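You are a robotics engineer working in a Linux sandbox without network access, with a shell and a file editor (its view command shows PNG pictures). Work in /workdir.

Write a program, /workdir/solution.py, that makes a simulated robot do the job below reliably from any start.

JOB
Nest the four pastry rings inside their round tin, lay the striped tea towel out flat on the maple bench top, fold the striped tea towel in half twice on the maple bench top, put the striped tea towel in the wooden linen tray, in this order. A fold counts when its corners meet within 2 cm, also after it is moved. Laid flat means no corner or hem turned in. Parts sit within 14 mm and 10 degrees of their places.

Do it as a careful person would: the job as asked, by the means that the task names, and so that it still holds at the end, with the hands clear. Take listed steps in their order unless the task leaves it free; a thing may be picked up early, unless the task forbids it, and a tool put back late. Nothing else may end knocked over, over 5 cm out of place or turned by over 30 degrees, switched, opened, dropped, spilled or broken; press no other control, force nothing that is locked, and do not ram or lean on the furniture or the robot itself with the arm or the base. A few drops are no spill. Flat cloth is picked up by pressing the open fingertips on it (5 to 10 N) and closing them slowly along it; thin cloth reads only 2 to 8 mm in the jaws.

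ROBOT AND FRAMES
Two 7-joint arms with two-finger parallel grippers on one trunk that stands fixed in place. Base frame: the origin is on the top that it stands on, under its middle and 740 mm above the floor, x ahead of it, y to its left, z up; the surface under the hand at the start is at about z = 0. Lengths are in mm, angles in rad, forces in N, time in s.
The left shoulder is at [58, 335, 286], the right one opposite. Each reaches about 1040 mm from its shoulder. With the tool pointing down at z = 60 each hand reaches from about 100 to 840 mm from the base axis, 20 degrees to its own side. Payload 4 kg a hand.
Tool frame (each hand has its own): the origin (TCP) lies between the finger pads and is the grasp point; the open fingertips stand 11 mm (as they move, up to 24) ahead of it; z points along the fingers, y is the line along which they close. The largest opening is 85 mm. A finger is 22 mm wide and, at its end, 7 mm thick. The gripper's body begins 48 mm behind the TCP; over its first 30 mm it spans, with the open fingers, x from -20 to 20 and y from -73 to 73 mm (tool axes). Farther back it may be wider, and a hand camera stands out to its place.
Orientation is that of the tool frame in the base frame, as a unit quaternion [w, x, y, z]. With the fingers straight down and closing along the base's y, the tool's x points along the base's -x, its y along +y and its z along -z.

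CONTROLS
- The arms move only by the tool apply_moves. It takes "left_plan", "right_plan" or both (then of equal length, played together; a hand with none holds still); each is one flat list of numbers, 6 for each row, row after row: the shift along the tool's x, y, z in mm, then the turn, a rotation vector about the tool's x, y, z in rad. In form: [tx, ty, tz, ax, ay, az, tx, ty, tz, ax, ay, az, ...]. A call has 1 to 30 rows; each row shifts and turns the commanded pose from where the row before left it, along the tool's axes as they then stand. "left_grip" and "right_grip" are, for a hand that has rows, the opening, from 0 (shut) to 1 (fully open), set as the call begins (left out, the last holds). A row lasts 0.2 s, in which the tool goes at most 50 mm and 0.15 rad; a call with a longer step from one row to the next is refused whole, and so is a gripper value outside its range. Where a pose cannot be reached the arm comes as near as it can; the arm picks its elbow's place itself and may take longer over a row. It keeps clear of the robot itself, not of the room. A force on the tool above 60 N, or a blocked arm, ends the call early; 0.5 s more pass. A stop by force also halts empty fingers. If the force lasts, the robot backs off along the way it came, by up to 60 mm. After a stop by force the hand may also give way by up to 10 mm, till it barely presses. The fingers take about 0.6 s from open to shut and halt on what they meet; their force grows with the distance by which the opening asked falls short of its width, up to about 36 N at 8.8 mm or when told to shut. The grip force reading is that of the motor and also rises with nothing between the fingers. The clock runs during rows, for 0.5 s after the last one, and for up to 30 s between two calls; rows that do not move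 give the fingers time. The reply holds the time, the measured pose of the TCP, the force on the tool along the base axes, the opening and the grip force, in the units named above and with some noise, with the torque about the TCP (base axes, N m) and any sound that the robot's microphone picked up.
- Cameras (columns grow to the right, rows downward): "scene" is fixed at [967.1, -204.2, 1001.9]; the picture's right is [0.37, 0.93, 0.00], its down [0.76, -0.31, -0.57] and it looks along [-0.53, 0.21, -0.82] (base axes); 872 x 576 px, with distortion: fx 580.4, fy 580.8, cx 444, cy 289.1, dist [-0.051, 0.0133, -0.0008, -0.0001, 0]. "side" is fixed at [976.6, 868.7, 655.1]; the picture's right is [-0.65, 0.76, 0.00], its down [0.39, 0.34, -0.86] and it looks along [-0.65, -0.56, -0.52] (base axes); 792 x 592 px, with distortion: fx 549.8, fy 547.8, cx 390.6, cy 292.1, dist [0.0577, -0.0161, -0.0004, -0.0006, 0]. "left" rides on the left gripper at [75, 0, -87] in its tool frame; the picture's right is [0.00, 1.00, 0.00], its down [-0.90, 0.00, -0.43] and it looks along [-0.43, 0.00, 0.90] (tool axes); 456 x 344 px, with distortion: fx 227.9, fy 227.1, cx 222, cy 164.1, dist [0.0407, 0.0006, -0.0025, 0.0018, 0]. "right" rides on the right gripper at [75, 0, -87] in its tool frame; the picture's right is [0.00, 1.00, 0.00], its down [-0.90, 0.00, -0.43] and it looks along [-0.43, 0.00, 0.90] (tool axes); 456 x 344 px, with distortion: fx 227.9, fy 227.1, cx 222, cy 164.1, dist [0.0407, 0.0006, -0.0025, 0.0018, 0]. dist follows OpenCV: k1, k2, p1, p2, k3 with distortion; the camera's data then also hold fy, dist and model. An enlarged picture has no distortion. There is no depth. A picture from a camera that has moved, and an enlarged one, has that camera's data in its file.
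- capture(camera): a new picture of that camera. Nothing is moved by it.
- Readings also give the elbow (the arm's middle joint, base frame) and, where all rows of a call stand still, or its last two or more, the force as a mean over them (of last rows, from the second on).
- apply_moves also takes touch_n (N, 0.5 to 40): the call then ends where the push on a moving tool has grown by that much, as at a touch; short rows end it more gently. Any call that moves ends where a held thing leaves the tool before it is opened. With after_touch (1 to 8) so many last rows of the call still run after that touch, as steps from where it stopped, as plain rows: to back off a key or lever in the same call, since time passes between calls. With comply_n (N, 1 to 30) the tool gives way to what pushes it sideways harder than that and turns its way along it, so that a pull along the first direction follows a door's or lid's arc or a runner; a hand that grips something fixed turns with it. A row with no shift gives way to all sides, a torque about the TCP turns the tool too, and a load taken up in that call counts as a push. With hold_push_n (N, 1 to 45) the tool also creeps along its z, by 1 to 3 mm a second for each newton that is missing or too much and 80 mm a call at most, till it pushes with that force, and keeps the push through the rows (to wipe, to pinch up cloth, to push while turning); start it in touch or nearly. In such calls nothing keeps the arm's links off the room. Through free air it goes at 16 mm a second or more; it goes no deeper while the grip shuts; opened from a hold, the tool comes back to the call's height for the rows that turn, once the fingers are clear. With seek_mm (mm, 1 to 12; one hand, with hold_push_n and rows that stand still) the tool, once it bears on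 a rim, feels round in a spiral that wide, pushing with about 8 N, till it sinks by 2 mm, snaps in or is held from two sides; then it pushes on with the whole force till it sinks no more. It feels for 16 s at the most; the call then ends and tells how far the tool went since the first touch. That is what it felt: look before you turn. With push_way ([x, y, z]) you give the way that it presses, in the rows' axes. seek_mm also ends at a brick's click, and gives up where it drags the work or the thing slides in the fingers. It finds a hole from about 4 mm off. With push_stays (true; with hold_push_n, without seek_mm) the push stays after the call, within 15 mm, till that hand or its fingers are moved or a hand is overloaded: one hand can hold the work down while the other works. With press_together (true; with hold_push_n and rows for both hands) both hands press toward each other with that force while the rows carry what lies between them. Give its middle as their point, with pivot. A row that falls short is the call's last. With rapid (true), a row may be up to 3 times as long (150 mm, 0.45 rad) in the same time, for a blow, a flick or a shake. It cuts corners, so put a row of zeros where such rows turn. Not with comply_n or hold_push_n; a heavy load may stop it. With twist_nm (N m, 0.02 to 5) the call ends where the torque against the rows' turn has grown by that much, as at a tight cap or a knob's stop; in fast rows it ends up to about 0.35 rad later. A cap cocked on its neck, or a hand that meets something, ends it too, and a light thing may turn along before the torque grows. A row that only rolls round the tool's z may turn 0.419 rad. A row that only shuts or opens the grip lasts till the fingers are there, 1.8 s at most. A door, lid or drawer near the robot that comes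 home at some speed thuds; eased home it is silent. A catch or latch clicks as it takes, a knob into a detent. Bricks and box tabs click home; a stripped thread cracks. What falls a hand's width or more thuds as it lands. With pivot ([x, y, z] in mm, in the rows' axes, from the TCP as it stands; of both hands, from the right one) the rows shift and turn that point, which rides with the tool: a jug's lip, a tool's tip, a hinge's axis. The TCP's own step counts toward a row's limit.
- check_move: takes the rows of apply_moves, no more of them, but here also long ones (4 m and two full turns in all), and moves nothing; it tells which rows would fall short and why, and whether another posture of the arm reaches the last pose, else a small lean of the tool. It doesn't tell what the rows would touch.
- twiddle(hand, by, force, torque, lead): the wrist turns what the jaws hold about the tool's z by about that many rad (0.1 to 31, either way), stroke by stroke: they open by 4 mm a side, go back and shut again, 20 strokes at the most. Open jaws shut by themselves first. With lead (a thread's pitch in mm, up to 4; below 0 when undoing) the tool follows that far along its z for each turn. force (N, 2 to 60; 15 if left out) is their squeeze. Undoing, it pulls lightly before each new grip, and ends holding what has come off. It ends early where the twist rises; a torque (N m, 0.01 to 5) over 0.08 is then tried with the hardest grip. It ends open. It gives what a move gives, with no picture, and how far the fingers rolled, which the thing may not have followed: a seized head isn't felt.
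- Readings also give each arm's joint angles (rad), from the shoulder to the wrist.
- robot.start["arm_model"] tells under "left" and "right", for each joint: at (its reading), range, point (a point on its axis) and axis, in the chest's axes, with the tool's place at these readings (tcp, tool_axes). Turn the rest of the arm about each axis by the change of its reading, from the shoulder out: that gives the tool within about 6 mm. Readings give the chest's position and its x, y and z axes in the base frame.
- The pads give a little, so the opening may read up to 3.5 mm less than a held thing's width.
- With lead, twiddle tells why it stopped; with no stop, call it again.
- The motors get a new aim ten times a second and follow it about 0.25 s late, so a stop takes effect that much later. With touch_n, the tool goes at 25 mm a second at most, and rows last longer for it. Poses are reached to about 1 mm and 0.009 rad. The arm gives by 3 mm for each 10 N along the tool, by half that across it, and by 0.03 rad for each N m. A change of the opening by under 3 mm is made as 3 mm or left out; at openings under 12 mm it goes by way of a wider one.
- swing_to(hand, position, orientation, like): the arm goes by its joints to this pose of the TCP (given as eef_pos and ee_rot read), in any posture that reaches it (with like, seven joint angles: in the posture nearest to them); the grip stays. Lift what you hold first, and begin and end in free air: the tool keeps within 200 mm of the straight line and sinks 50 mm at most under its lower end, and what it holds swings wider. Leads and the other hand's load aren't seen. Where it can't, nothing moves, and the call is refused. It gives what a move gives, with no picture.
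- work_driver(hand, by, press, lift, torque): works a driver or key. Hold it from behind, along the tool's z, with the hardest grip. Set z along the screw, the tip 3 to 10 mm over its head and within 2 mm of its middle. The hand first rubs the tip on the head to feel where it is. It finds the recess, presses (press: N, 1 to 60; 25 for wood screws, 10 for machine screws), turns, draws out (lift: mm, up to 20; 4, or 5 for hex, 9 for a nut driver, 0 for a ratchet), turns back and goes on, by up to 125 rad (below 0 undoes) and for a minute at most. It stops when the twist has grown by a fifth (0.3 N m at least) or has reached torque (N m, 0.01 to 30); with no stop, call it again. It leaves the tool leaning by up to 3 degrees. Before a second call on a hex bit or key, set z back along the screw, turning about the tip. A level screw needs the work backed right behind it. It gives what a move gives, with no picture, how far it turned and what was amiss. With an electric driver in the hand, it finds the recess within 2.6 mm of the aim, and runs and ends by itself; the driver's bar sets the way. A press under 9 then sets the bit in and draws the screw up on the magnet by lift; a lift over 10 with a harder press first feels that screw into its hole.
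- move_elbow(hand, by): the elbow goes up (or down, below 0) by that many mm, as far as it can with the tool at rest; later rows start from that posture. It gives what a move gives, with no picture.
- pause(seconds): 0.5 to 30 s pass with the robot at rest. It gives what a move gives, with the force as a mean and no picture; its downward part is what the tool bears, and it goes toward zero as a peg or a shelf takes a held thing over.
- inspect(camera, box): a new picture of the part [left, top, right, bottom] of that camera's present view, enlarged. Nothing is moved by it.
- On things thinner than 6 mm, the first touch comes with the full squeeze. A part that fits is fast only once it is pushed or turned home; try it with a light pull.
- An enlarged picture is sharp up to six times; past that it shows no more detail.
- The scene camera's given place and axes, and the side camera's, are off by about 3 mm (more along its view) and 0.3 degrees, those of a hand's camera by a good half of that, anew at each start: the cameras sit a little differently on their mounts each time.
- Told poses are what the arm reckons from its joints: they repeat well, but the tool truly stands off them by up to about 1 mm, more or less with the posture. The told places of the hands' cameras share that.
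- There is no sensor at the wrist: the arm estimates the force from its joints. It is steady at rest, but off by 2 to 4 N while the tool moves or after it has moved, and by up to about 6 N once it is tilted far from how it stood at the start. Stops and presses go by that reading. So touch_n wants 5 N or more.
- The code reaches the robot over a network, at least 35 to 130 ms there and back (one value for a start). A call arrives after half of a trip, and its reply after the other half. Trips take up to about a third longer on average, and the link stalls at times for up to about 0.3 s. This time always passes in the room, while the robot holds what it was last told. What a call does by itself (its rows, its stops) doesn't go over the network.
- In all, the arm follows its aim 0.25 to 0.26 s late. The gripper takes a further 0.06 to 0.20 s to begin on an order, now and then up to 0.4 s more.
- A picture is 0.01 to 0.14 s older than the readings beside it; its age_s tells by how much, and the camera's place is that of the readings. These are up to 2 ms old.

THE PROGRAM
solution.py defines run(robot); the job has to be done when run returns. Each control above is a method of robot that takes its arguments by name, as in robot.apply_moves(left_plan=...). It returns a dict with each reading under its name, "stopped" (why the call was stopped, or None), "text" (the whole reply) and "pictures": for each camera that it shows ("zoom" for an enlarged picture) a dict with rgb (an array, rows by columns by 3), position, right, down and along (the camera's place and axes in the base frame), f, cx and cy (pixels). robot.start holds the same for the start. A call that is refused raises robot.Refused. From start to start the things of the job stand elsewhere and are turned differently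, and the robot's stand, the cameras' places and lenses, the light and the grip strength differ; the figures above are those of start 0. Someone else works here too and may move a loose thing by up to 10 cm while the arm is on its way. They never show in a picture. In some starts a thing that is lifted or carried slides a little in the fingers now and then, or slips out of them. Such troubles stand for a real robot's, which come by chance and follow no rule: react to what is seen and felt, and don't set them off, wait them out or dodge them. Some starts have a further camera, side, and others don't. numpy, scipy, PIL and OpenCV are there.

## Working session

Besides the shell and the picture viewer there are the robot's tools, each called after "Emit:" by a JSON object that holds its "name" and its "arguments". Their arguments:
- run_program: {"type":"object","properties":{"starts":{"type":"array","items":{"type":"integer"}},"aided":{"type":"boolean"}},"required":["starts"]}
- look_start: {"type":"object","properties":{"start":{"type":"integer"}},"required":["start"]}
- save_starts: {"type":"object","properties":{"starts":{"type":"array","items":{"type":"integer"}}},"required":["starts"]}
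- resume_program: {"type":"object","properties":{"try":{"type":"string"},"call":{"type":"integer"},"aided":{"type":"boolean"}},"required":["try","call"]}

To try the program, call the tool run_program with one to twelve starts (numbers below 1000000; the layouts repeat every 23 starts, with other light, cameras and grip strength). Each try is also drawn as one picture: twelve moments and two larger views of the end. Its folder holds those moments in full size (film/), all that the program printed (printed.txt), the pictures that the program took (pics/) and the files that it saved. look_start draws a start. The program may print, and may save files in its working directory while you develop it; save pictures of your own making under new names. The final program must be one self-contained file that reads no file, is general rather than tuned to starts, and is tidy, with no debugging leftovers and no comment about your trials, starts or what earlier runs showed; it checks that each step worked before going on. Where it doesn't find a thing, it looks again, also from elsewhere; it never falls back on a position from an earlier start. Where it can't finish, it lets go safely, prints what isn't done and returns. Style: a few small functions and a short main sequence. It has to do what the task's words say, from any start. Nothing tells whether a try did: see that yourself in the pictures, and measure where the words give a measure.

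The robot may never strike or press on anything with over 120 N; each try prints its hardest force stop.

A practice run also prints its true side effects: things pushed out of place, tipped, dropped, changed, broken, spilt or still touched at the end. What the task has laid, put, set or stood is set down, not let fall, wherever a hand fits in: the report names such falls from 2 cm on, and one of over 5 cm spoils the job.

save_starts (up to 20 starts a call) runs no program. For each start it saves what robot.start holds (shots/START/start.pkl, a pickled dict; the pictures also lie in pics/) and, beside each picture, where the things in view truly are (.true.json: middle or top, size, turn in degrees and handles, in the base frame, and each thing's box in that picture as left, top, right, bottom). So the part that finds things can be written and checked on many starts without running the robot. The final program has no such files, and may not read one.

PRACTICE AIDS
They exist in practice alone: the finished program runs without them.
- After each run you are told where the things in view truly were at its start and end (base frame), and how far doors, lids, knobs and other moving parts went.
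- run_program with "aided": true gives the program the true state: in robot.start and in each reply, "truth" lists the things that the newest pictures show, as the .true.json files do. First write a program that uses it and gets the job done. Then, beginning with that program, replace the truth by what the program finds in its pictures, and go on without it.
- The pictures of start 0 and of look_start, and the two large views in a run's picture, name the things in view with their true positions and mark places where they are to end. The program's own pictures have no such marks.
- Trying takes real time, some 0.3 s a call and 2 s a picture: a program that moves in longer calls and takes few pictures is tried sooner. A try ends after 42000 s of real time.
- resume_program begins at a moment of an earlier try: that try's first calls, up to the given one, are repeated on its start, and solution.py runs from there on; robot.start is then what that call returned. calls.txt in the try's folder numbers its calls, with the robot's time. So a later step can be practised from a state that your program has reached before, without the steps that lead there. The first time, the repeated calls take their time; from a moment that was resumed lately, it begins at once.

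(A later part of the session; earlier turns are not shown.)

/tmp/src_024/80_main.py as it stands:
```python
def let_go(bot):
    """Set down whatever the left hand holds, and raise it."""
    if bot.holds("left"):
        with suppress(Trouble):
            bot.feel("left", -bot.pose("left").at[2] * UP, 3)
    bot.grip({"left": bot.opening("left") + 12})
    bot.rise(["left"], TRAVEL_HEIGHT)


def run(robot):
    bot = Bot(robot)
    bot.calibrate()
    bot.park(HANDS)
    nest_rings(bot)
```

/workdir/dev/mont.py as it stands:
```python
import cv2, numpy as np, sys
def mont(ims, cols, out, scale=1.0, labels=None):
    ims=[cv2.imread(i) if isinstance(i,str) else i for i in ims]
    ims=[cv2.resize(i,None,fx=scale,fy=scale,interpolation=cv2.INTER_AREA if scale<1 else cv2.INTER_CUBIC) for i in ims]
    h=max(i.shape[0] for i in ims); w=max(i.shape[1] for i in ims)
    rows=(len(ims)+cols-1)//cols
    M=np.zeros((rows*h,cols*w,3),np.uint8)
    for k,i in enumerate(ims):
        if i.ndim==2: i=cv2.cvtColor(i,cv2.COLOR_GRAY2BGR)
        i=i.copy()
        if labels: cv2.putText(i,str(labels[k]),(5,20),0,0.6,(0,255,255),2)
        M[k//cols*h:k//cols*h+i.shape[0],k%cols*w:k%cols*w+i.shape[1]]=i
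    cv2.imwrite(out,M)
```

View /workdir/runs/082_start196/film.png

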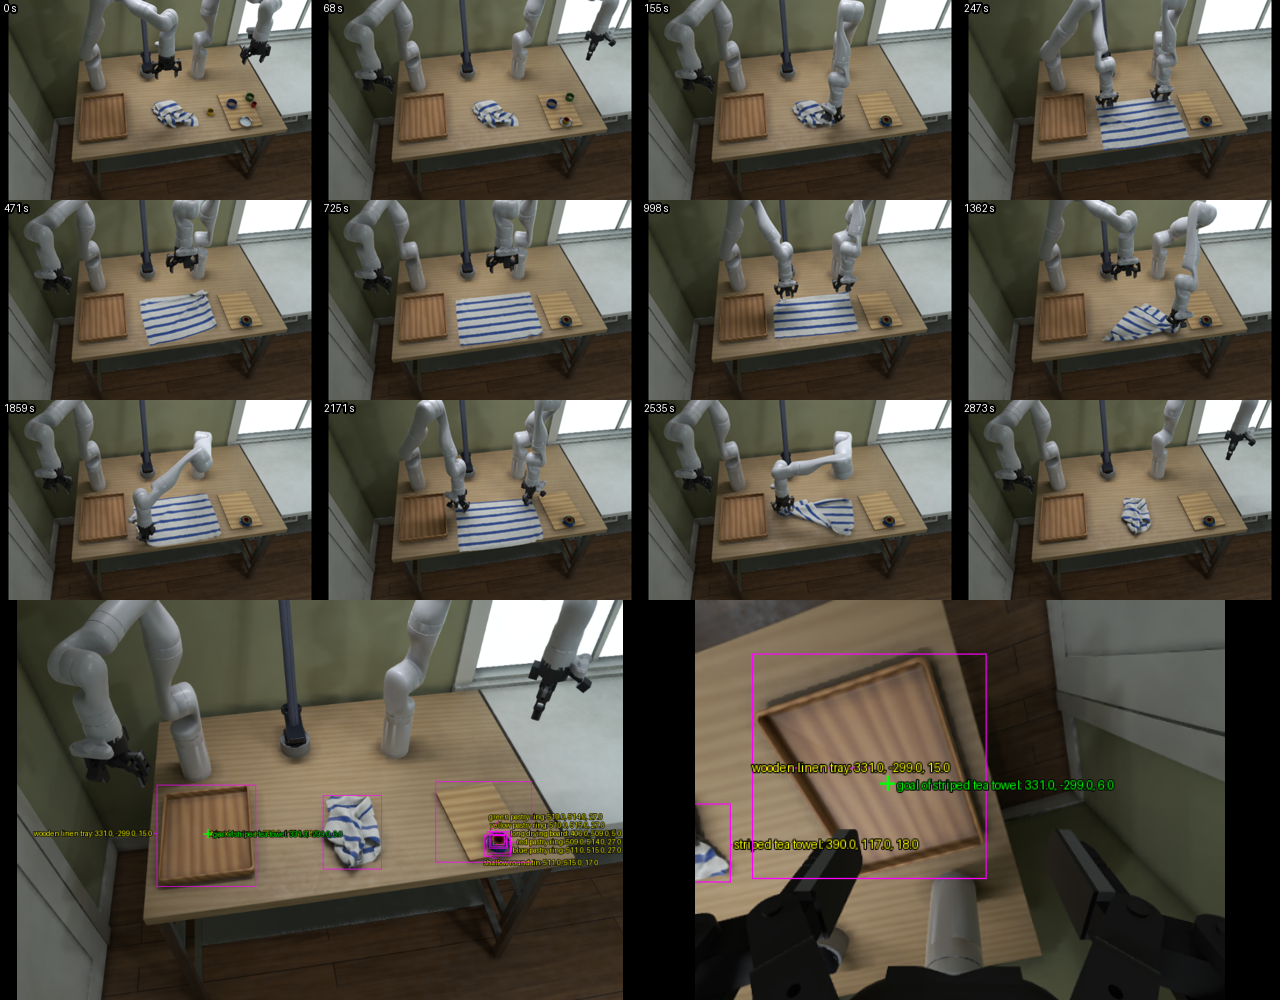

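```bash
cd /workdir && md5sum solution.py && cat src/50_towel.py
```

```text
7f2cd5944c56600931267bfbfc5789d7  solution.py
# ---------------------------------------------------------------- handling cloth

Pinch = namedtuple("Pinch", "opening force thinnest thickest")  # with the openings that tell of a good hold

CORNER_PINCHES = (Pinch(56, 8, 1.75, 7), Pinch(62, 10, 1.4, 7))
TOP_PINCHES = (Pinch(28, 8, 1.2, 7), Pinch(36, 8, 1.2, 7), Pinch(48, 8, 1.2, 7))  # a low ridge has one layer only
SHEET_PINCH = Pinch(42, 8, 1.4, 7)
CORNER_INSET = 42


def level_lean(hand, at, yaw):
    """The lean that the arm needs at a place on the bench, taken so that both fingertips stay level."""
    out = at - SHOULDERS[hand][:2]
    share = heading(yaw) @ unit(out)
    return heading(yaw) * least_lean(norm(out), 0) / np.copysign(max(abs(share), 0.5), share)


def bear_down(bot, hands, opening, force):
    """Push until each hand bears on the cloth with this force, or sinks no more."""
    for _ in range(4):
        before = {hand: bot.pose(hand).at[2] for hand in hands}
        bot.grip(dict.fromkeys(hands, opening), 5, hold_push_n=force)
        if all(bot.load(hand) > force - 2 or bot.pose(hand).at[2] > before[hand] - 0.5 for hand in hands):
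            return


def press(bot, spots, opening, force, height=6):
    """Set the open fingertips on cloth that lies so high, and press; spots give each hand's place and yaw."""
    bot.follow({hand: [fingertips(hand, at, 80, yaw, opening)]
                + [fingertips(hand, at, z, yaw, opening, level_lean(hand, at, yaw)) for z in (height + 14, height)]
                for hand, (at, yaw) in spots.items()}, grips=dict.fromkeys(spots, opening))
    bear_down(bot, spots, opening, force)


def work_fingers(bot, stills, first, last, force):
    """Close or open the fingers slowly along the cloth; each hand's `still` points to a finger that stays put."""
    openings = np.linspace(first, last, 1 + max(5, int(np.ceil(abs(first - last) / 9.5))))
    for before, after in zip(openings, openings[1:]):
        ways = {hand: [shifted(bot.pose(hand), at_height(still, 0) * (before - after) / 2)]
                for hand, still in stills.items()}
        bot.send(bot.route(ways, 48), dict.fromkeys(stills, after), hold_push_n=force)


def shut_and_lift(bot, hands, kind):
    """Gives the hands without a good hold."""
    bot.grip(dict.fromkeys(hands, 0))
    for _ in range(2):
        jammed = [hand for hand in hands if bot.opening(hand) > kind.thickest]
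        if jammed:
            bot.shift(dict.fromkeys(jammed, 2 * UP), grips={hand: bot.opening(hand) + 5 for hand in jammed})
            bot.grip(dict.fromkeys(jammed, 0))
    bot.shift(dict.fromkeys(hands, 18 * UP))
    return [hand for hand in hands if not bot.has_cloth(hand) or bot.opening(hand) < kind.thinnest]


def gather(bot, hands, kind):
    """Push up a ridge between the pressing fingers and take it; gives the hands without a good hold."""
    work_fingers(bot, dict.fromkeys(hands, (0, 0)), kind.opening, max(kind.thickest, 9), kind.force)
    bot.shift(dict.fromkeys(hands, 5 * UP))
    return shut_and_lift(bot, hands, kind)


def pinch(bot, spots, kind, height=6):
    press(bot, spots, kind.opening, kind.force, height)
    return gather(bot, list(spots), kind)


def unpinch(bot, stills, opening):
    """Stroke the ridges flat that the lowered fingers hold, and let go."""
    bear_down(bot, stills, 0, 8)
    work_fingers(bot, stills, 4, opening, 8)
    bot.shift(dict.fromkeys(stills, 70 * UP))


def pinch_corners(bot, corners, kinds=CORNER_PINCHES, inset=CORNER_INSET, height=6):
    """Take corners, each given with its direction into the cloth; the fingers close along that."""
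    for deeper, kind in zip((0, 12, 6), kinds):
        empty = pinch(bot, {hand: (tip + (inset + deeper) * inward, bearing(inward) - SIDE[hand] * np.pi / 2)
                            for hand, (tip, inward) in corners.items()}, kind, height)
        corners = {hand: corners[hand] for hand in empty}
        if not corners:
            return
    raise Trouble("the fingers did not get hold of a corner of the towel")


def carry(bot, hold, way, step=48, rest=0):
    """Move hands as one through places, heights and turns; the hold gives each hand's offset and yaw."""
    bot.follow({hand: [fingertips(hand, at + rotated(offset, turn), z, yaw + turn) for at, z, turn in way]
                for hand, (offset, yaw) in hold.items()}, step, rest=rest)
    if not all(map(bot.has_cloth, hold)):
        raise Trouble("the towel slipped out of the fingers")


def release(bot, hands, opening=40):
    bot.grip(dict.fromkeys(hands, opening))
    bot.shift(dict.fromkeys(hands, 70 * UP), 25)


def abreast(span, splay=0.0):
    """The hold of hands side by side, turned so that the cloth leads off forward (splay above 0) or backward."""
    return {hand: (np.array([0, SIDE[hand] * span / 2]), -np.pi + SIDE[hand] * splay) for hand in HANDS}


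def spots_of(hold, at, turn=0.0):
    return {hand: (at + rotated(offset, turn), yaw + turn) for hand, (offset, yaw) in hold.items()}


def stretch(bot, at, z, splay, least, most):
    """Draw the hands apart until the cloth between them is taut; gives their span."""
    def span():
        return norm(tips_of(bot.pose("left")) - tips_of(bot.pose("right")))

    carry(bot, abreast(min(span() - 10, least), splay), [(at, z, 0)])
    stopped = bot.shift({hand: [0, SIDE[hand] * (most - span()) / 2, 0] for hand in HANDS}, 3.5, touch_n=6)
    if stopped and "as much as was asked" not in stopped:
        raise Trouble(stopped)
    return span() - 6


def slide_cloth(bot, stages, opening=40, height=6):
    """Press on cloth with both hands and slide it along; each stage gives the hands' places and yaws."""
    press(bot, stages[0], opening, 8, height)
    ways = {hand: [fingertips(hand, at, tips_of(bot.pose(hand), opening)[2], yaw, opening, level_lean(hand, at, yaw))
                   for at, yaw in (spots[hand] for spots in stages[1:])] for hand in HANDS}
    bot.send(bot.route(ways, 8), hold_push_n=8)
    bot.shift(dict.fromkeys(HANDS, 8 * UP))
    release(bot, HANDS, opening + 10)


def see_towel(bot, hand, at, distance=480, size=(400, 640), z=2, others=None):
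    """The towel from above; the view widens and moves on if it isn't there."""
    others = [other for other in HANDS if other != hand] if others is None else others
    for aside in (0, 150, -150):
        cloth = find_cloth(look_down(bot, hand, np.add(at, (0, aside)), distance, size, others), z)
        if cloth:
            return cloth
        distance, size = 520, (500, 800)
    raise Trouble("the towel is nowhere to be seen")


def set_cloth_down(bot, y):
    """Lower what the hands still hold onto the free stretch of the bench, and let go of it."""
    for _ in range(2):
        tips = {hand: tips_of(bot.pose(hand)) for hand in HANDS if bot.has_cloth(hand)}
        if tips:
            with suppress(Trouble):
                bot.park([hand for hand in HANDS if hand not in tips])
            middle = np.mean(list(tips.values()), 0)
            hold = {hand: (0.95 * (tips[hand] - middle)[:2], lean_and_yaw(hand, bot.pose(hand))[1]) for hand in tips}
            with suppress(Trouble):
                carry(bot, hold, [(middle[:2], max(middle[2], 240), 0), ((340, y), 240, 0), ((470, y), 25, 0)], 35)
                release(bot, hold)
    for hand in filter(bot.has_cloth, HANDS):
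        with suppress(Trouble):
            bot.feel(hand, (25 - tips_of(bot.pose(hand))[2]) * UP, 5)
        release(bot, [hand])
    with suppress(Trouble):
        bot.park(HANDS)


# ---------------------------------------------------------------- spreading the towel

FLAT_X = BENCH_FRONT - 16 - TOWEL_SHORT / 2  # the middle of the flat towel


def trail(bot, holder, y):
    """Let the towel hang from one hand and draw it across the bench; gives its tail, which is always a corner."""
    hold, side = {holder: (np.zeros(2), -np.pi)}, SIDE[holder]
    end = np.array([400, y + 215 * side])
    for lower in (0, 130, 230):
        way = [((x, y + aside * side), z - lower, 0)
               for x, aside, z in ((420, -185, 555), (410, -30, 420), (400, 120, 310), (400, 215, 290))]
        carry(bot, hold, [((430, y + 30 * side), 330, 0), way[0]], rest=3)
        carry(bot, hold, way[1:], rest=1)
        cloth = find_cloth(look_down(bot, OTHER[holder], (410, y - 110 * side), 300, (260, 300)), 2)
        if cloth and norm(cloth.outline - end).max() > 200:
            tip, inward = cloth_tip(cloth, norm(cloth.outline - end))
            return tip, unit(inward + unit(end - tip))
        bot.park([OTHER[holder]])
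    raise Trouble("the towel hangs in a bundle")


def take_diagonal(bot, y):
    """Pass the towel from hand to hand by its tail until the hands hold opposite corners; gives their span."""
    holder = next(filter(bot.has_cloth, HANDS))
    try:
        for kinds in [CORNER_PINCHES] * 2 + [TOP_PINCHES] * 6:
            if bot.has_cloth(OTHER[holder]):
                release(bot, [OTHER[holder]])
            bot.park([OTHER[holder]])
            pinch_corners(bot, {OTHER[holder]: trail(bot, holder, y)}, kinds, CORNER_INSET - 4)
            span = stretch(bot, (360, y - 10), 320, 0, 380, 490)
            if span > 360:
                return span
            holder = OTHER[holder]
        raise Trouble("the towel stays tangled")
    except Trouble:
        set_cloth_down(bot, y)
        raise


def take_long_hem(bot, span, y):
    """Lay the towel down as two flaps behind its diagonal, and move one hand on to the upper flap's corner."""
    hold = abreast(span - 14)
    carry(bot, hold, [((260, y - 10), 315, 0)], rest=4)
    carry(bot, hold, [((x, y - 10), z, 0) for x, z in ((290, 240), (430, 120), (530, 50))], 35)
    overlap = np.array([450, y - 10])
    flaps = find_cloth(bot.look("scene", at_height(rect_outline(Rect(overlap, 0, (300, 400))), 10)), 10)
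    hand = "left" if flaps and np.prod(stripe_direction(flaps, overlap, 55)) < 0 else "right"
    carry(bot, {hand: hold[hand]}, [((530, y - 10 - 20 * SIDE[hand]), 25, 0)])
    release(bot, [hand])
    cloth = see_towel(bot, hand, (370, y - 10 + 60 * SIDE[hand]), 400, (340, 400), others=())
    pinch_corners(bot, {hand: cloth_tip(cloth, cloth.outline @ unit([-1, 0.35 * SIDE[hand]]))})


def lay_inward(bot, y):
    """Draw the towel in over the bench's edge, which smooths its far part, and set the held corners down."""
    hold = abreast(stretch(bot, (420, y), 330, np.pi / 4, 350, 430), np.pi / 4)
    carry(bot, hold, [((620, y), 320, 0)], rest=2)
    carry(bot, hold, [((x, y), z, 0) for x, z in ((610, 180), (450, 60), (315, 40), (325, 6))], 35)
    unpinch(bot, {hand: heading(-SIDE[hand] * np.pi / 4) for hand in HANDS}, 62)


def corner_of(sheet, k):
    corner = sheet.corners[k]
    return corner, unit(unit(sheet.hems[k] - corner) + unit(sheet.hems[k - 1] - corner))


def lay_outward(bot, y):
    """Draw the towel outward until the held corners hang free beyond the bench's edge."""
    hold = abreast(stretch(bot, (420, y), 330, -np.pi / 4, 350, 430), -np.pi / 4)
    carry(bot, hold, [((220, y), 335, 0)], rest=3)
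    carry(bot, hold, [((x, y), z, 0) for x, z in ((330, 275), (440, 160), (550, 50), (BENCH_FRONT + 25, 8))], 35)
    release(bot, HANDS)


def draw_into_place(bot, sheet, y):
    """Slide the towel by its near part, pressing well behind a hem that may be turned in."""
    near, turn = sheet.corners[1:3].mean(0), bearing(sheet.corners[1] - sheet.corners[2]) - np.pi / 2
    inset = 32 if sheet.missing[1:3].max() < 10 else 55
    slide_cloth(bot, [spots_of(abreast(320), near + inset * heading(turn), turn),
                      spots_of(abreast(328), (FLAT_X - TOWEL_SHORT / 2 + inset, y))])


def smooth_corner(bot, sheet, k):
    """Stroke a pleat out of a corner by opening the fingers over it."""
    hand, (corner, inward), missing = HANDS[k // 2], corner_of(sheet, k), min(sheet.missing[k], 22)
    press(bot, {hand: (corner + (missing + 33) * inward, easy_yaw(hand, corner, bearing(inward) + np.pi / 2))}, 36, 7)
    work_fingers(bot, {hand: inward}, 36, 52 + missing, 7)
    bot.shift({hand: 60 * UP})


def lies_as_one(sheet):
    """Whether the towel lies as one sheet, with its length across the bench."""
    return (cloth_area(sheet.cloth) > 0.58 * TOWEL_LONG * TOWEL_SHORT and all(side_lengths(sheet) > (200, 390) * 2)
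            and abs(stripe_direction(sheet.cloth, sheet.hems.mean(0), 100)[1]) > 0.9)


def lies_square(sheet, size, slack):
    return (max(sheet.missing.max(), raggedness(sheet) - 2) < slack
            and np.abs(side_lengths(sheet) - np.tile(size, 2)).max() < slack + 3)


def lies_flat(sheet, slack):
    """Whether no corner is turned in, and no hem in its middle either."""
    size = np.array([TOWEL_SHORT, TOWEL_LONG])
    return lies_square(sheet, size, slack) and all(norm(sheet.hems[[1, 0]] - sheet.hems[[3, 2]]) > size - (5, 9))


def is_whole(sheet, hem, slack):
    """Whether a long hem shows its full length and both its corners."""
    return side_lengths(sheet)[hem] > TOWEL_LONG - 20 and sheet.missing[[hem, hem - 3]].max() < slack


def lay_anew(bot, sheet, y):
    """Take the open towel by a long hem that is whole, and draw it out behind that."""
    if is_whole(sheet, 3, 9):
        pinch_corners(bot, {"left": corner_of(sheet, 0), "right": corner_of(sheet, 3)})
        lay_outward(bot, y)
    else:
        pinch_corners(bot, {"left": corner_of(sheet, 1), "right": corner_of(sheet, 2)})
        lay_inward(bot, y)


def spread_towel(bot, y):
    """Gives the towel once it lies flat in its place; the worse it lies, the more thorough the remedy."""
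    draws, relays, strokes = 2, 1, 1
    while bot.has_time():
        if any(map(bot.has_cloth, HANDS)):
            take_long_hem(bot, take_diagonal(bot, y), y)
            lay_inward(bot, y)
            draws, relays, strokes = 2, 1, 0
        sheet = fit_sheet(see_towel(bot, "left", (FLAT_X, y)))
        is_open, is_flat = lies_as_one(sheet), lies_flat(sheet, 10)
        overhangs = np.any((sheet.corners[[0, 3], 0] > BENCH_FRONT - 3) & (side_lengths(sheet)[::2] < TOWEL_SHORT - 6))
        if is_open and draws and (overhangs or is_flat and norm(sheet.hems.mean(0) - (FLAT_X, y)) > 30):
            draw_into_place(bot, sheet, y)
            draws -= 1
        elif is_open and lies_flat(sheet, 8.5):
            return sheet
        elif is_open and strokes and 8 < sheet.missing.max() < 25:
            smooth_corner(bot, sheet, np.argmax(sheet.missing))
            strokes -= 1
        elif is_open and relays and (is_whole(sheet, 3, 9) or is_whole(sheet, 1, 12)):
            lay_anew(bot, sheet, y)
            draws, relays, strokes = 2, relays - 1, 2
        elif is_open and is_flat:
            return sheet
        else:
            pinch_corners(bot, {"left": free_corner(sheet.cloth, y)})
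    raise Trouble("the towel would not lie flat")


# ---------------------------------------------------------------- folding the towel

DOUBLED_SIZE, FOLDED_SIZE = (TOWEL_SHORT + 3, TOWEL_LONG / 2), (TOWEL_SHORT / 2 + 2, TOWEL_LONG / 2 + 3)
FIRST_FOLD_BIAS = (0, -4.4)  # the upper layer tends to come out longer
SECOND_FOLD_BIAS = (0, -4)  # the top corner is aimed between those under it
OVERHANG = 34


class Misfold(Trouble):
    """The corners of a fold do not meet; the topmost of them is the one to take the towel up by."""

    def __init__(self, text, corner):
        super().__init__(text)
        self.corner = corner


def stripe_inset(sheet):
    """How far the flat towel's first stripe runs from its far hem, which ends up on top of both folds."""
    near, far = sheet.hems[[1, 3]]
    return first_stripe(sheet.cloth, far, unit(near - far)) - (norm(far - near) - TOWEL_SHORT) / 2 - 1


def top_shortfall(sheet, k, stripe):
    """How far the top layer ends short of those under it at corner k, as its stripe tells."""
    beside = sheet.corners[k] + 30 * unit(sheet.corners[k - 1] - sheet.corners[k])
    return first_stripe(sheet.cloth, beside, unit(sheet.corners[k - 3] - sheet.corners[k])) - stripe


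def hold_along(a, b, insets):
    """The middle between the left hand near a and the right one near b, and their hold on a ridge that joins them."""
    a, b, yaw = a + insets[0] * unit(b - a), b + insets[1] * unit(a - b), bearing(a - b) - np.pi
    return (a + b) / 2, {"left": ((a - b) / 2, yaw), "right": ((b - a) / 2, yaw)}


def fold_across(bot, sheet, y):
    """Lift the towel by the line between its long hems' middles, and lay it down doubled while drawing it left."""
    middle, length = np.array([FLAT_X, y]), TOWEL_LONG / 2
    far, near = sheet.hems[[3, 1]] + FIRST_FOLD_BIAS
    at, hold = hold_along(far, near, (18, 18))
    if pinch(bot, spots_of(hold, at), SHEET_PINCH):
        raise Trouble("the fingers did not get hold of the towel's middle")
    carry(bot, hold, [(at, 0.7 * length, 0)], 30)
    way = [(middle + (0, length / 2 - 10 - behind), z, -bearing(far - near))
           for behind, z in ((length + 35, length + 20), (length + 25, length), (25, 22), (0, 9))]
    carry(bot, hold, way[:1], 35, rest=4)
    carry(bot, hold, way[1:], 25)
    release(bot, hold, 24)
    sheet = fit_sheet(see_towel(bot, "left", middle, 480, (400, 340), 5))
    if not lies_square(sheet, DOUBLED_SIZE, 12):
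        raise Misfold("the corners of the first fold do not meet", corner_of(sheet, 2))
    return sheet


def edge_grip(hand, at, z, roll=0.0, lean=1.15, turn=0.0):
    """The pose that holds cloth by its faces from the hand's own side, rolled this far toward the robot."""
    side, swivel = SIDE[hand], 0.25 - roll / 28
    inward = rotated((0, -side), turn - side * swivel)
    return fingertips(hand, at, z, turn - np.pi - side * (roll + swivel), 0, lean * inward)


def edge_places(bot, y, length):
    """Where each hand can take the towel's overhanging end, and the like place at its near end."""
    corners, places = fit_sheet(see_towel(bot, "left", (430, y), 480, (400, 340), 5)).corners, {}
    for hand, (far, near) in zip(HANDS, corners[[[0, 1], [3, 2]]]):
        out, reach = unit(far - near), BENCH_FRONT + 17 - near[0]
        if not 4 < length - reach < 36:
            raise Trouble("the towel did not slide to the bench's edge")
        places[hand] = [near + along * out - (0, SIDE[hand] * 24) for along in (reach, length - reach)]
    return places


def withdraw(bot, opening):
    """Let go of an edge, with room for the lower fingers, and draw them out from under it."""
    bot.follow({hand: [shifted(bot.pose(hand), opening / 5 * UP)] for hand in HANDS}, 2,
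               dict.fromkeys(HANDS, opening), rest=1)
    backs = {hand: shifted(bot.pose(hand), -40 * bot.pose(hand).axes[:, 2]) for hand in HANDS}
    bot.follow({hand: [back, shifted(back, 70 * UP)] for hand, back in backs.items()}, 15)


def underhand(hand, at, z, opening):
    """The edge grip that has its lower fingertip at this place."""
    tcp, axes = edge_grip(hand, at, z)
    return Pose(tcp + axes @ (0, np.sign(axes[2, 1]) * opening / 2, tip_length(0) - tip_length(opening)), axes)


def take_overhang(bot, places):
    """Take all layers by their faces beyond the bench's edge; the lower fingers first stroke out their droop."""
    def go(way, opening, step):
        bot.follow({hand: [underhand(hand, at + (out, SIDE[hand] * aside), z, opening) for out, aside, z in way]
                    for hand, (at, _) in places.items()}, step, dict.fromkeys(HANDS, opening))

    go([(10, 60, 60), (10, 60, -38)], 62, 48)
    go([(0, 0, -38), (0, 0, -30), (16, 5, 0), (0, 0, 0)], 62, 9)
    with suppress(Trouble):  # cloth that stirs between the closing fingers can end the move early
        for opening in (40, 20, 8):
            go([(0, 0, 0)], opening, 12)
    bot.grip(dict.fromkeys(HANDS, 0))
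    if not all(map(bot.has_cloth, HANDS)):
        withdraw(bot, 40)
        raise Trouble("the fingers did not get hold of the towel's edge")


def pat_corners(bot, hand, sheet, k, height):
    """Press down the stacked corners, of which the topmost tends to stand up."""
    corner, inward = corner_of(sheet, k)
    for at in (corner + 20 * inward, corner + 7 * inward):
        press(bot, {hand: (at, easy_yaw(hand, at, bearing(inward) + np.pi / 2))}, 4, 8, height=height)
        bot.shift({hand: 25 * UP})


def see_folded(bot, y):
    return fit_sheet(see_towel(bot, "left", (360, y), 350, (280, 360), 7))


def fold_along(bot, sheet, y, stripe):
    """Slide the far hems over the bench's edge, take both layers there and turn them over onto the near corners."""
    far, turn = sheet.corners[[0, 3]].mean(0), bearing(sheet.hems[3] - sheet.hems[1])
    slide_cloth(bot, [spots_of(abreast(170), far - 55 * heading(turn), turn),
                      spots_of(abreast(170), (BENCH_FRONT + OVERHANG - 55, y))])
    places = edge_places(bot, y, side_lengths(sheet)[::2].mean())
    take_overhang(bot, places)
    bot.follow({hand: [edge_grip(hand, far + (near + SECOND_FOLD_BIAS - far) * (1 - np.cos(np.pi * t)) / 2,
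                                 3 + 15 * t + 108 * np.sin(np.pi * t), 2.8 * t, 1.15 - 0.3 * t)
                       for t in np.arange(1, 9) / 8] for hand, (far, near) in places.items()}, 25)
    withdraw(bot, 24)
    pat_corners(bot, "left", see_folded(bot, y), 2, 10)
    sheet = see_folded(bot, y)
    if not (lies_square(sheet, FOLDED_SIZE, 11) and -5 < top_shortfall(sheet, 2, stripe) < 17):
        raise Misfold("the corners of the second fold do not meet", corner_of(sheet, 2))
    return sheet


# ---------------------------------------------------------------- the towel into the tray

OUTLINE_BIAS = (-1, 4)  # from the folded towel's middle to that of its outline as seen, in the tray's axes


def place_in(tray):
    return tray.at + rotated(OUTLINE_BIAS, tray.angle)


def turn_to_edge(bot, sheet, y):
    """Slide the folded towel round by a quarter turn, until the end with its corners overhangs the bench's edge."""
    length, turn = side_lengths(sheet)[1::2].mean(), bearing(sheet.hems[0] - sheet.hems[2]) - np.pi / 2
    hold = {"left": (np.array([0, 136]), -np.pi), "right": (np.zeros(2), -1.5 * np.pi)}
    start, goal = sheet.hems[2] + rotated((0, 55), turn), np.array([BENCH_FRONT + OVERHANG - 55, y])
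    way = [(start + (goal - start) * (np.sin(t * np.pi / 2), t ** 1.5), turn + (np.pi / 2 - turn) * t)
           for t in np.linspace(0, 1, 6)]
    slide_cloth(bot, [spots_of(hold, *stage) for stage in way], 56, height=10)
    return edge_places(bot, y, length)


def move_folded(bot, places, tray):
    """Let the towel hang from its corners' end, and draw it in over the tray's near wall."""
    (left, behind), (right, _) = places.values()
    at, span, end = (left + right) / 2, norm(left - right) - 8, norm(left - behind) / 2 - 8
    way = [(at - (back, 0), z, roll, 1.15, 0) for back, z, roll in ((30, 85, 0.5), (95, 165, 1.1), (170, 270, 1.4))]
    way += [(place_in(tray) + ahead * heading(tray.angle), z, roll, lean, tray.angle)
            for ahead, z, roll, lean in ((-172, 270, 1.4, 1), (-170, 240, 1.4, 1), (-110, 218, 1.2, 1),
                                         (end - 24, 48, 0.4, 0.85), (end, TRAY_FLOOR + 19, 0.2, 0.8))]
    for part in (way[:4], way[4:]):
        bot.follow({hand: [edge_grip(hand, at + rotated((0, SIDE[hand] * span / 2), turn), z, roll, lean, turn)
                           for at, z, roll, lean, turn in part] for hand in HANDS}, 25, rest=3)
        if not all(map(bot.has_cloth, HANDS)):
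            raise Trouble("the towel slipped out of the fingers")


def nudge(bot, sheet, shift, turn):
    """Press on the folded towel near the side that is to lead, and slide it by a shift and a turn about its middle."""
    middle, yaw = sheet.hems.mean(0), bearing(sheet.hems[1] - sheet.hems[3])
    lead = 45 * unit(shift)
    press(bot, {"right": (middle + lead, yaw)}, 60, 8, height=TRAY_FLOOR + 10)
    pose = bot.pose("right")
    travel = shift + 2 * unit(shift) + rotated(lead, turn) - lead
    goal = Pose(pose.at + at_height(travel, 0), turned(turn * UP) @ pose.axes)
    bot.send(bot.route({"right": [goal]}, 5), hold_push_n=8)
    bot.shift({"right": 70 * UP}, 25)


def see_in_tray(bot):
    bot.park(["left"])
    tray = measure_tray(bot)
    return tray, fit_sheet(see_towel(bot, "right", tray.at, 400, (340, 340), TRAY_FLOOR + 7))


def lay_in_tray(bot, sheet, y, tray, stripe):
    places = turn_to_edge(bot, sheet, y)
    take_overhang(bot, places)
    move_folded(bot, places, tray)
    withdraw(bot, 36)
    pat_corners(bot, "right", see_in_tray(bot)[1], 3, TRAY_FLOOR + 10)
    for _ in range(4):
        tray, sheet = see_in_tray(bot)
        if not (lies_square(sheet, FOLDED_SIZE[::-1], 13) and -5 < top_shortfall(sheet, 3, stripe) < 18):
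            raise Misfold("the towel did not stay folded in the tray", corner_of(sheet, 3))
        shift, turn = place_in(tray) - sheet.hems.mean(0), tray.angle - bearing(sheet.hems[3] - sheet.hems[1])
        if norm(shift) < 9 and abs(turn) < 0.12:
            return
        nudge(bot, sheet, shift, turn)
    raise Trouble("the towel would not lie in the middle of the tray")


def take_up_again(bot, bench, corner):
    """Lift a badly folded towel by its top corner, if that is known, and clear the bench for spreading it."""
    if corner:
        hand = "left" if bench.has_room else "right"
        bot.park([OTHER[hand]])
        pinch_corners(bot, {hand: corner}, TOP_PINCHES, height=TRAY_FLOOR + 6)
        carry(bot, {hand: (np.zeros(2), -np.pi)}, [(corner[0], 380, 0), ((420, bench.folding_y), 540, 0)])
    if not bench.has_room:
        set_cloth_down(bot, bench.folding_y)
        bench.make_room()


def put_towel_away(bot, bench):
    corner = None
    for tries_left in reversed(range(12)):
        try:
            take_up_again(bot, bench, corner)
            sheet = spread_towel(bot, bench.middle)
            stripe = stripe_inset(sheet)
            sheet = fold_across(bot, sheet, bench.folding_y)
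            sheet = fold_along(bot, sheet, bench.folding_y, stripe)
            return lay_in_tray(bot, sheet, bench.folding_y, bench.bring_tray(), stripe)
        except Trouble as trouble:
            if not (tries_left and bot.has_time()):
                set_cloth_down(bot, bench.folding_y)
                raise
            print("Beginning again with the towel:", trouble)
            corner = trouble.corner if isinstance(trouble, Misfold) else None
```

```bash
cd /workdir && cat src/10_head.py src/27_cloth.py src/80_main.py
```

```text
"""Nest four pastry rings in their tin, then spread a tea towel, fold it twice and lay it in the tray.

Lengths are in mm and angles in rad, in the robot's base frame.
"""
from collections import namedtuple
from contextlib import suppress
from itertools import product, repeat, takewhile

import cv2
import numpy as np
from scipy import ndimage
from scipy.optimize import least_squares, minimize
from scipy.spatial.transform import Rotation

RINGS = {"red": 30, "yellow": 40, "green": 50, "blue": 60}  # diameters, in the order of nesting
RING_HEIGHT = 28
RIM_INSET = 1.6  # from a ring's outside to the middle of its fluted edge
TIN_DIAMETER, TIN_HEIGHT, TIN_FLOOR = 72, 14, 2.5
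BOARD_SIZE, BOARD_HEIGHT = (270, 190), 10
TRAY_SIZE, TRAY_HEIGHT, TRAY_FLOOR = (320, 260), 30, 6
TOWEL_LONG, TOWEL_SHORT = 470, 330
BENCH_FRONT = 577
HANDS = ("left", "right")
UP = np.array([0.0, 0.0, 1.0])

Pose = namedtuple("Pose", "at axes")
Round = namedtuple("Round", "at axis")  # a ring's middle, or the middle of the tin's rim
Rect = namedtuple("Rect", "at angle size")  # size[0] lies along the angle


class Trouble(Exception):
    """A step did not go as it should."""


# ---------------------------------------------------------------- geometry

def norm(v):
    return np.linalg.norm(v, axis=-1)


def unit(v):
    return np.asarray(v, float) / max(norm(v), 1e-9)


def heading(angle):
    return np.array([np.cos(angle), np.sin(angle)])


def bearing(v):
    return np.arctan2(v[1], v[0])


def across(v):
    return np.array([-v[1], v[0]])


def rotated(v, angle):
    return np.cos(angle) * np.asarray(v) + np.sin(angle) * across(v)


def at_height(xy, z):
    xy = np.asarray(xy, float)[..., :2]
    return np.concatenate([xy, np.full(xy.shape[:-1] + (1,), float(z))], -1)


def turned(vector):
    return Rotation.from_rotvec(vector).as_matrix()


def turn_onto(a, b):
    """The smallest rotation that takes direction a to direction b."""
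    normal = np.cross(a, b)
    return turned(unit(normal) * np.arctan2(norm(normal), a @ b))


def tilt(axis):
    return np.arccos(min(abs(axis[2]), 1.0))


def downward(yaw=0.0, pitch=0.0):
    """Tool axes with the fingers down; at yaw 0 they close along y, with the camera toward the robot."""
    return turned(UP * yaw) @ np.diag([-1.0, 1.0, -1.0]) @ turned([0, pitch, 0])


def circle(centre, axis, radius, count=60):
    angles = np.arange(count) * 2 * np.pi / count
    return centre + radius * at_height(heading(angles).T, 0) @ turn_onto(UP, axis).T


def ball(centre, radius):
    return np.concatenate([circle(centre, axis, radius, 16) for axis in np.eye(3)])


def rect_axes(rect):
    return np.array([heading(rect.angle), across(heading(rect.angle))])


def rect_corners(rect):
    signs = np.array([[1, 1], [-1, 1], [-1, -1], [1, -1]])
    return rect.at + (signs * rect.size / 2) @ rect_axes(rect)


def rect_outline(rect, count=30):
    corners = rect_corners(rect)
    return np.linspace(corners, np.roll(corners, -1, 0), count, endpoint=False).reshape(-1, 2)


def outside_by(rect, points):
    """How far points lie outside a rectangle; below 0 inside it."""
    beyond = np.abs((np.asarray(points)[..., :2] - rect.at) @ rect_axes(rect).T) - np.array(rect.size) / 2
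    return norm(np.maximum(beyond, 0)) + np.minimum(beyond.max(-1), 0)




Cloth = namedtuple("Cloth", "plan mask outline")
Sheet = namedtuple("Sheet", "cloth corners hems missing")  # from the far left corner and the left hem on, anticlockwise


def find_cloth(picture, z):
    plan = Plan([picture], (110, -620), (BENCH_FRONT, 560), z, 1.5)
    mask = towel_mask(plan)
    if mask.sum() * plan.step ** 2 < 4000:
        return None
    contour = max(cv2.findContours(mask.astype(np.uint8), cv2.RETR_EXTERNAL, cv2.CHAIN_APPROX_NONE)[0], key=len)[:, 0]
    return Cloth(plan, mask, plan.points[contour[:, 1], contour[:, 0]])


def cloth_area(cloth):
    return cloth.mask.sum() * cloth.plan.step ** 2


def cloth_near(cloth, at, radius):
    points = cloth.plan.points[cloth.mask]
    return points[norm(points - at) < radius]


def cloth_tip(cloth, score):
    """The outline's point with the highest score, and the direction from it into the cloth."""
    tip = cloth.outline[np.argmax(score)]
    return tip, unit(cloth_near(cloth, tip, 60).mean(0) - tip)


def free_corner(cloth, y):
    """The point of a heap, in the left hand's easy reach, that sticks out most and is most like a square corner."""
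    filled = cv2.filter2D(cloth.mask.astype(np.float32), -1, disc(30 / cloth.plan.step).astype(np.float32))
    share = cloth.plan.read(filled, cloth.outline) / disc(30 / cloth.plan.step).sum()
    awkward = np.abs(norm(cloth.outline - SHOULDERS["left"][:2]) - 480) > 240
    awkward |= (cloth.outline[:, 0] > BENCH_FRONT - 4) | (np.abs(cloth.outline[:, 1] - y) > TOWEL_LONG / 2 + 40)
    out = norm(cloth.outline - cloth.plan.points[cloth.mask].mean(0))
    return cloth_tip(cloth, out - 300 * np.abs(share - 0.25) - 200 * awkward)


def hem_line(outline, a, b, first, last):
    """A point on, and the direction of, the outline along the given stretch of the way from a to b."""
    along, aside = ((outline - a) @ np.array([unit(b - a), across(unit(b - a))]).T).T
    points = outline[(along > first) & (along < last) & (np.abs(aside) < 50)]
    if len(points) < 8:
        return a, unit(b - a)
    line = cv2.fitLine(points.astype(np.float32), cv2.DIST_L1, 0, 0.01, 0.01).ravel().astype(float)
    return line[2:], line[:2]


def crossing(one, other):
    return one[0] + one[1] * ((other[0] - one[0]) @ across(other[1])) / (one[1] @ across(other[1]) + 1e-9)


def fit_sheet(cloth):
    """Cloth as a four-sided sheet: where its hems would meet, their middles, and how much of each corner is missing."""
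    outline = cloth.outline
    angle = (np.radians(cv2.minAreaRect(outline.astype(np.float32))[2]) + np.pi / 4) % (np.pi / 2) - np.pi / 4
    corners = [outline[np.argmax(outline @ heading(angle + np.pi / 4 + k * np.pi / 2))] for k in range(4)]
    for _ in range(2):
        corners = [crossing(*(hem_line(outline, a, b, 25, 0.45 * norm(b - a))
                              for b in (corners[k - 1], corners[k - 3]))) for k, a in enumerate(corners)]
    hems = [crossing(hem_line(outline, a, b, 0.35 * norm(b - a), 0.65 * norm(b - a)),
                     ((a + b) / 2, across(unit(b - a)))) for a, b in zip(corners, corners[1:] + corners)]
    return Sheet(cloth, np.array(corners), np.array(hems), np.array([norm(outline - at).min() for at in corners]))


def side_lengths(sheet):
    return norm(sheet.corners - sheet.hems) + norm(np.roll(sheet.corners, -1, 0) - sheet.hems)


def raggedness(sheet):
    """How far the cloth's outline strays from the sheet's hems, inward or outward."""
    hems = np.stack([sheet.corners, sheet.hems], 1).reshape(-1, 2).astype(np.float32)
    return max(abs(cv2.pointPolygonTest(hems, point, True)) for point in sheet.cloth.outline.tolist())


def stripe_direction(cloth, at, radius):
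    """The way the stripes run around a place."""
    blue = cv2.GaussianBlur(cloth.plan.masks["blue"].astype(np.float32), (0, 0), 2)
    slopes = np.stack(np.gradient(blue), -1)[norm(cloth.plan.points - at) < radius]
    return np.linalg.eigh(slopes.T @ slopes)[1][:, 0]


def first_stripe(cloth, hem, inward):
    """How far in from a point on a long hem the first whole stripe runs."""
    steps = np.arange(22, 110, 0.5)
    strip = hem + steps[:, None, None] * inward + np.arange(-12, 13, 3)[:, None] * across(inward)
    labels, count = ndimage.label(cloth.plan.read(cloth.plan.masks["blue"], strip).mean(1) > 0.5)
    return steps[labels == 1].mean() if count else np.inf


# ---------------------------------------------------------------- the job

def attempt(steps):
    """Take named steps in order; at the first that fails, print it and those after it as not done."""
    for number, step in enumerate(steps.values()):
        try:
            step()
        except Trouble as trouble:
            print(f"Not done, because {trouble}:", "; ".join(list(steps)[number:]))
            return


def run(robot):
    bot = Bot(robot)
    bench = Bench(bot)
    attempt({"get ready": bot.calibrate,
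             "nest the rings in their tin": lambda: nest_rings(bot),
             "lay the towel flat, fold it twice and put it in the tray": lambda: put_towel_away(bot, bench)})
    attempt({"slide the tray back to its place": bench.restore})
    attempt({"take the hands clear": lambda: bot.park(HANDS)})
```

```bash
cd /workdir && for s in 188 193 196 198; do echo == $s; cat runs/082_start$s/printed.txt | head -40; ls runs/082_start$s/pics | wc -l; wc -l runs/082_start$s/calls.txt; done; cat dev/off.py
```

```text
== 188
126
313 runs/082_start188/calls.txt
== 193
Trying again: the fingers did not get hold
Beginning again with the towel: the corners of the second fold do not meet
168
577 runs/082_start193/calls.txt
== 196
Beginning again with the towel: the corners of the second fold do not meet
Beginning again with the towel: stopped in row 14 (right hand): the arm was blocked (hand on something outside); the commanded pose is now the measured one
Not done, because the towel would not lie flat: lay the towel flat, fold it twice and put it in the tray
302
1734 runs/082_start196/calls.txt
== 198
Trying again: stopped in row 5 (left hand): the held thing left the tool; the commanded pose is now the measured one
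Beginning again with the towel: the corners of the second fold do not meet
Beginning again with the towel: stopped in row 6 (left hand): the held thing left the tool; the commanded pose is now the measured one
Beginning again with the towel: the fingers did not get hold of a corner of the towel
Not done, because the towel would not lie flat: lay the towel flat, fold it twice and put it in the tray
302
1760 runs/082_start198/calls.txt
import glob,pickle,sys
exec(''.join(open(f).read() for f in sorted(glob.glob('/workdir/src/[1-8]*.py'))))
from mont import mont
def prep(p,wood=None):
    if wood is None:
        g=np.array([(x,y,0) for x in range(270,560,10) for y in range(-400,600,10)],float)
        u=project(p,g).astype(int); u=u[(u[:,0]>=0)&(u[:,0]<456)&(u[:,1]>=0)&(u[:,1]<190)]
        wood=np.median(p['rgb'][u[:,1],u[:,0]],0).astype(np.float32)
    p['wood']=wood; p['clear']=np.ones(p['rgb'].shape[:2],np.float32)
    if 'dist' in p and p['rgb'].shape[1]==456: p['clear'][192:]=0
    return p
def L(run,n):
    p=pickle.load(open(f'/workdir/runs/{run}/p{n:03d}.pkl','rb')); p['clear']=p['clear'].astype(np.float32); return p
def bgr(p): return p['rgb'][...,::-1].copy()
def dots(im,p,pts,c=(0,255,255),r=1):
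    for u in project(p,pts).reshape(-1,2): cv2.circle(im,tuple(np.round(u).astype(int)),r,c,-1)
    return im
```

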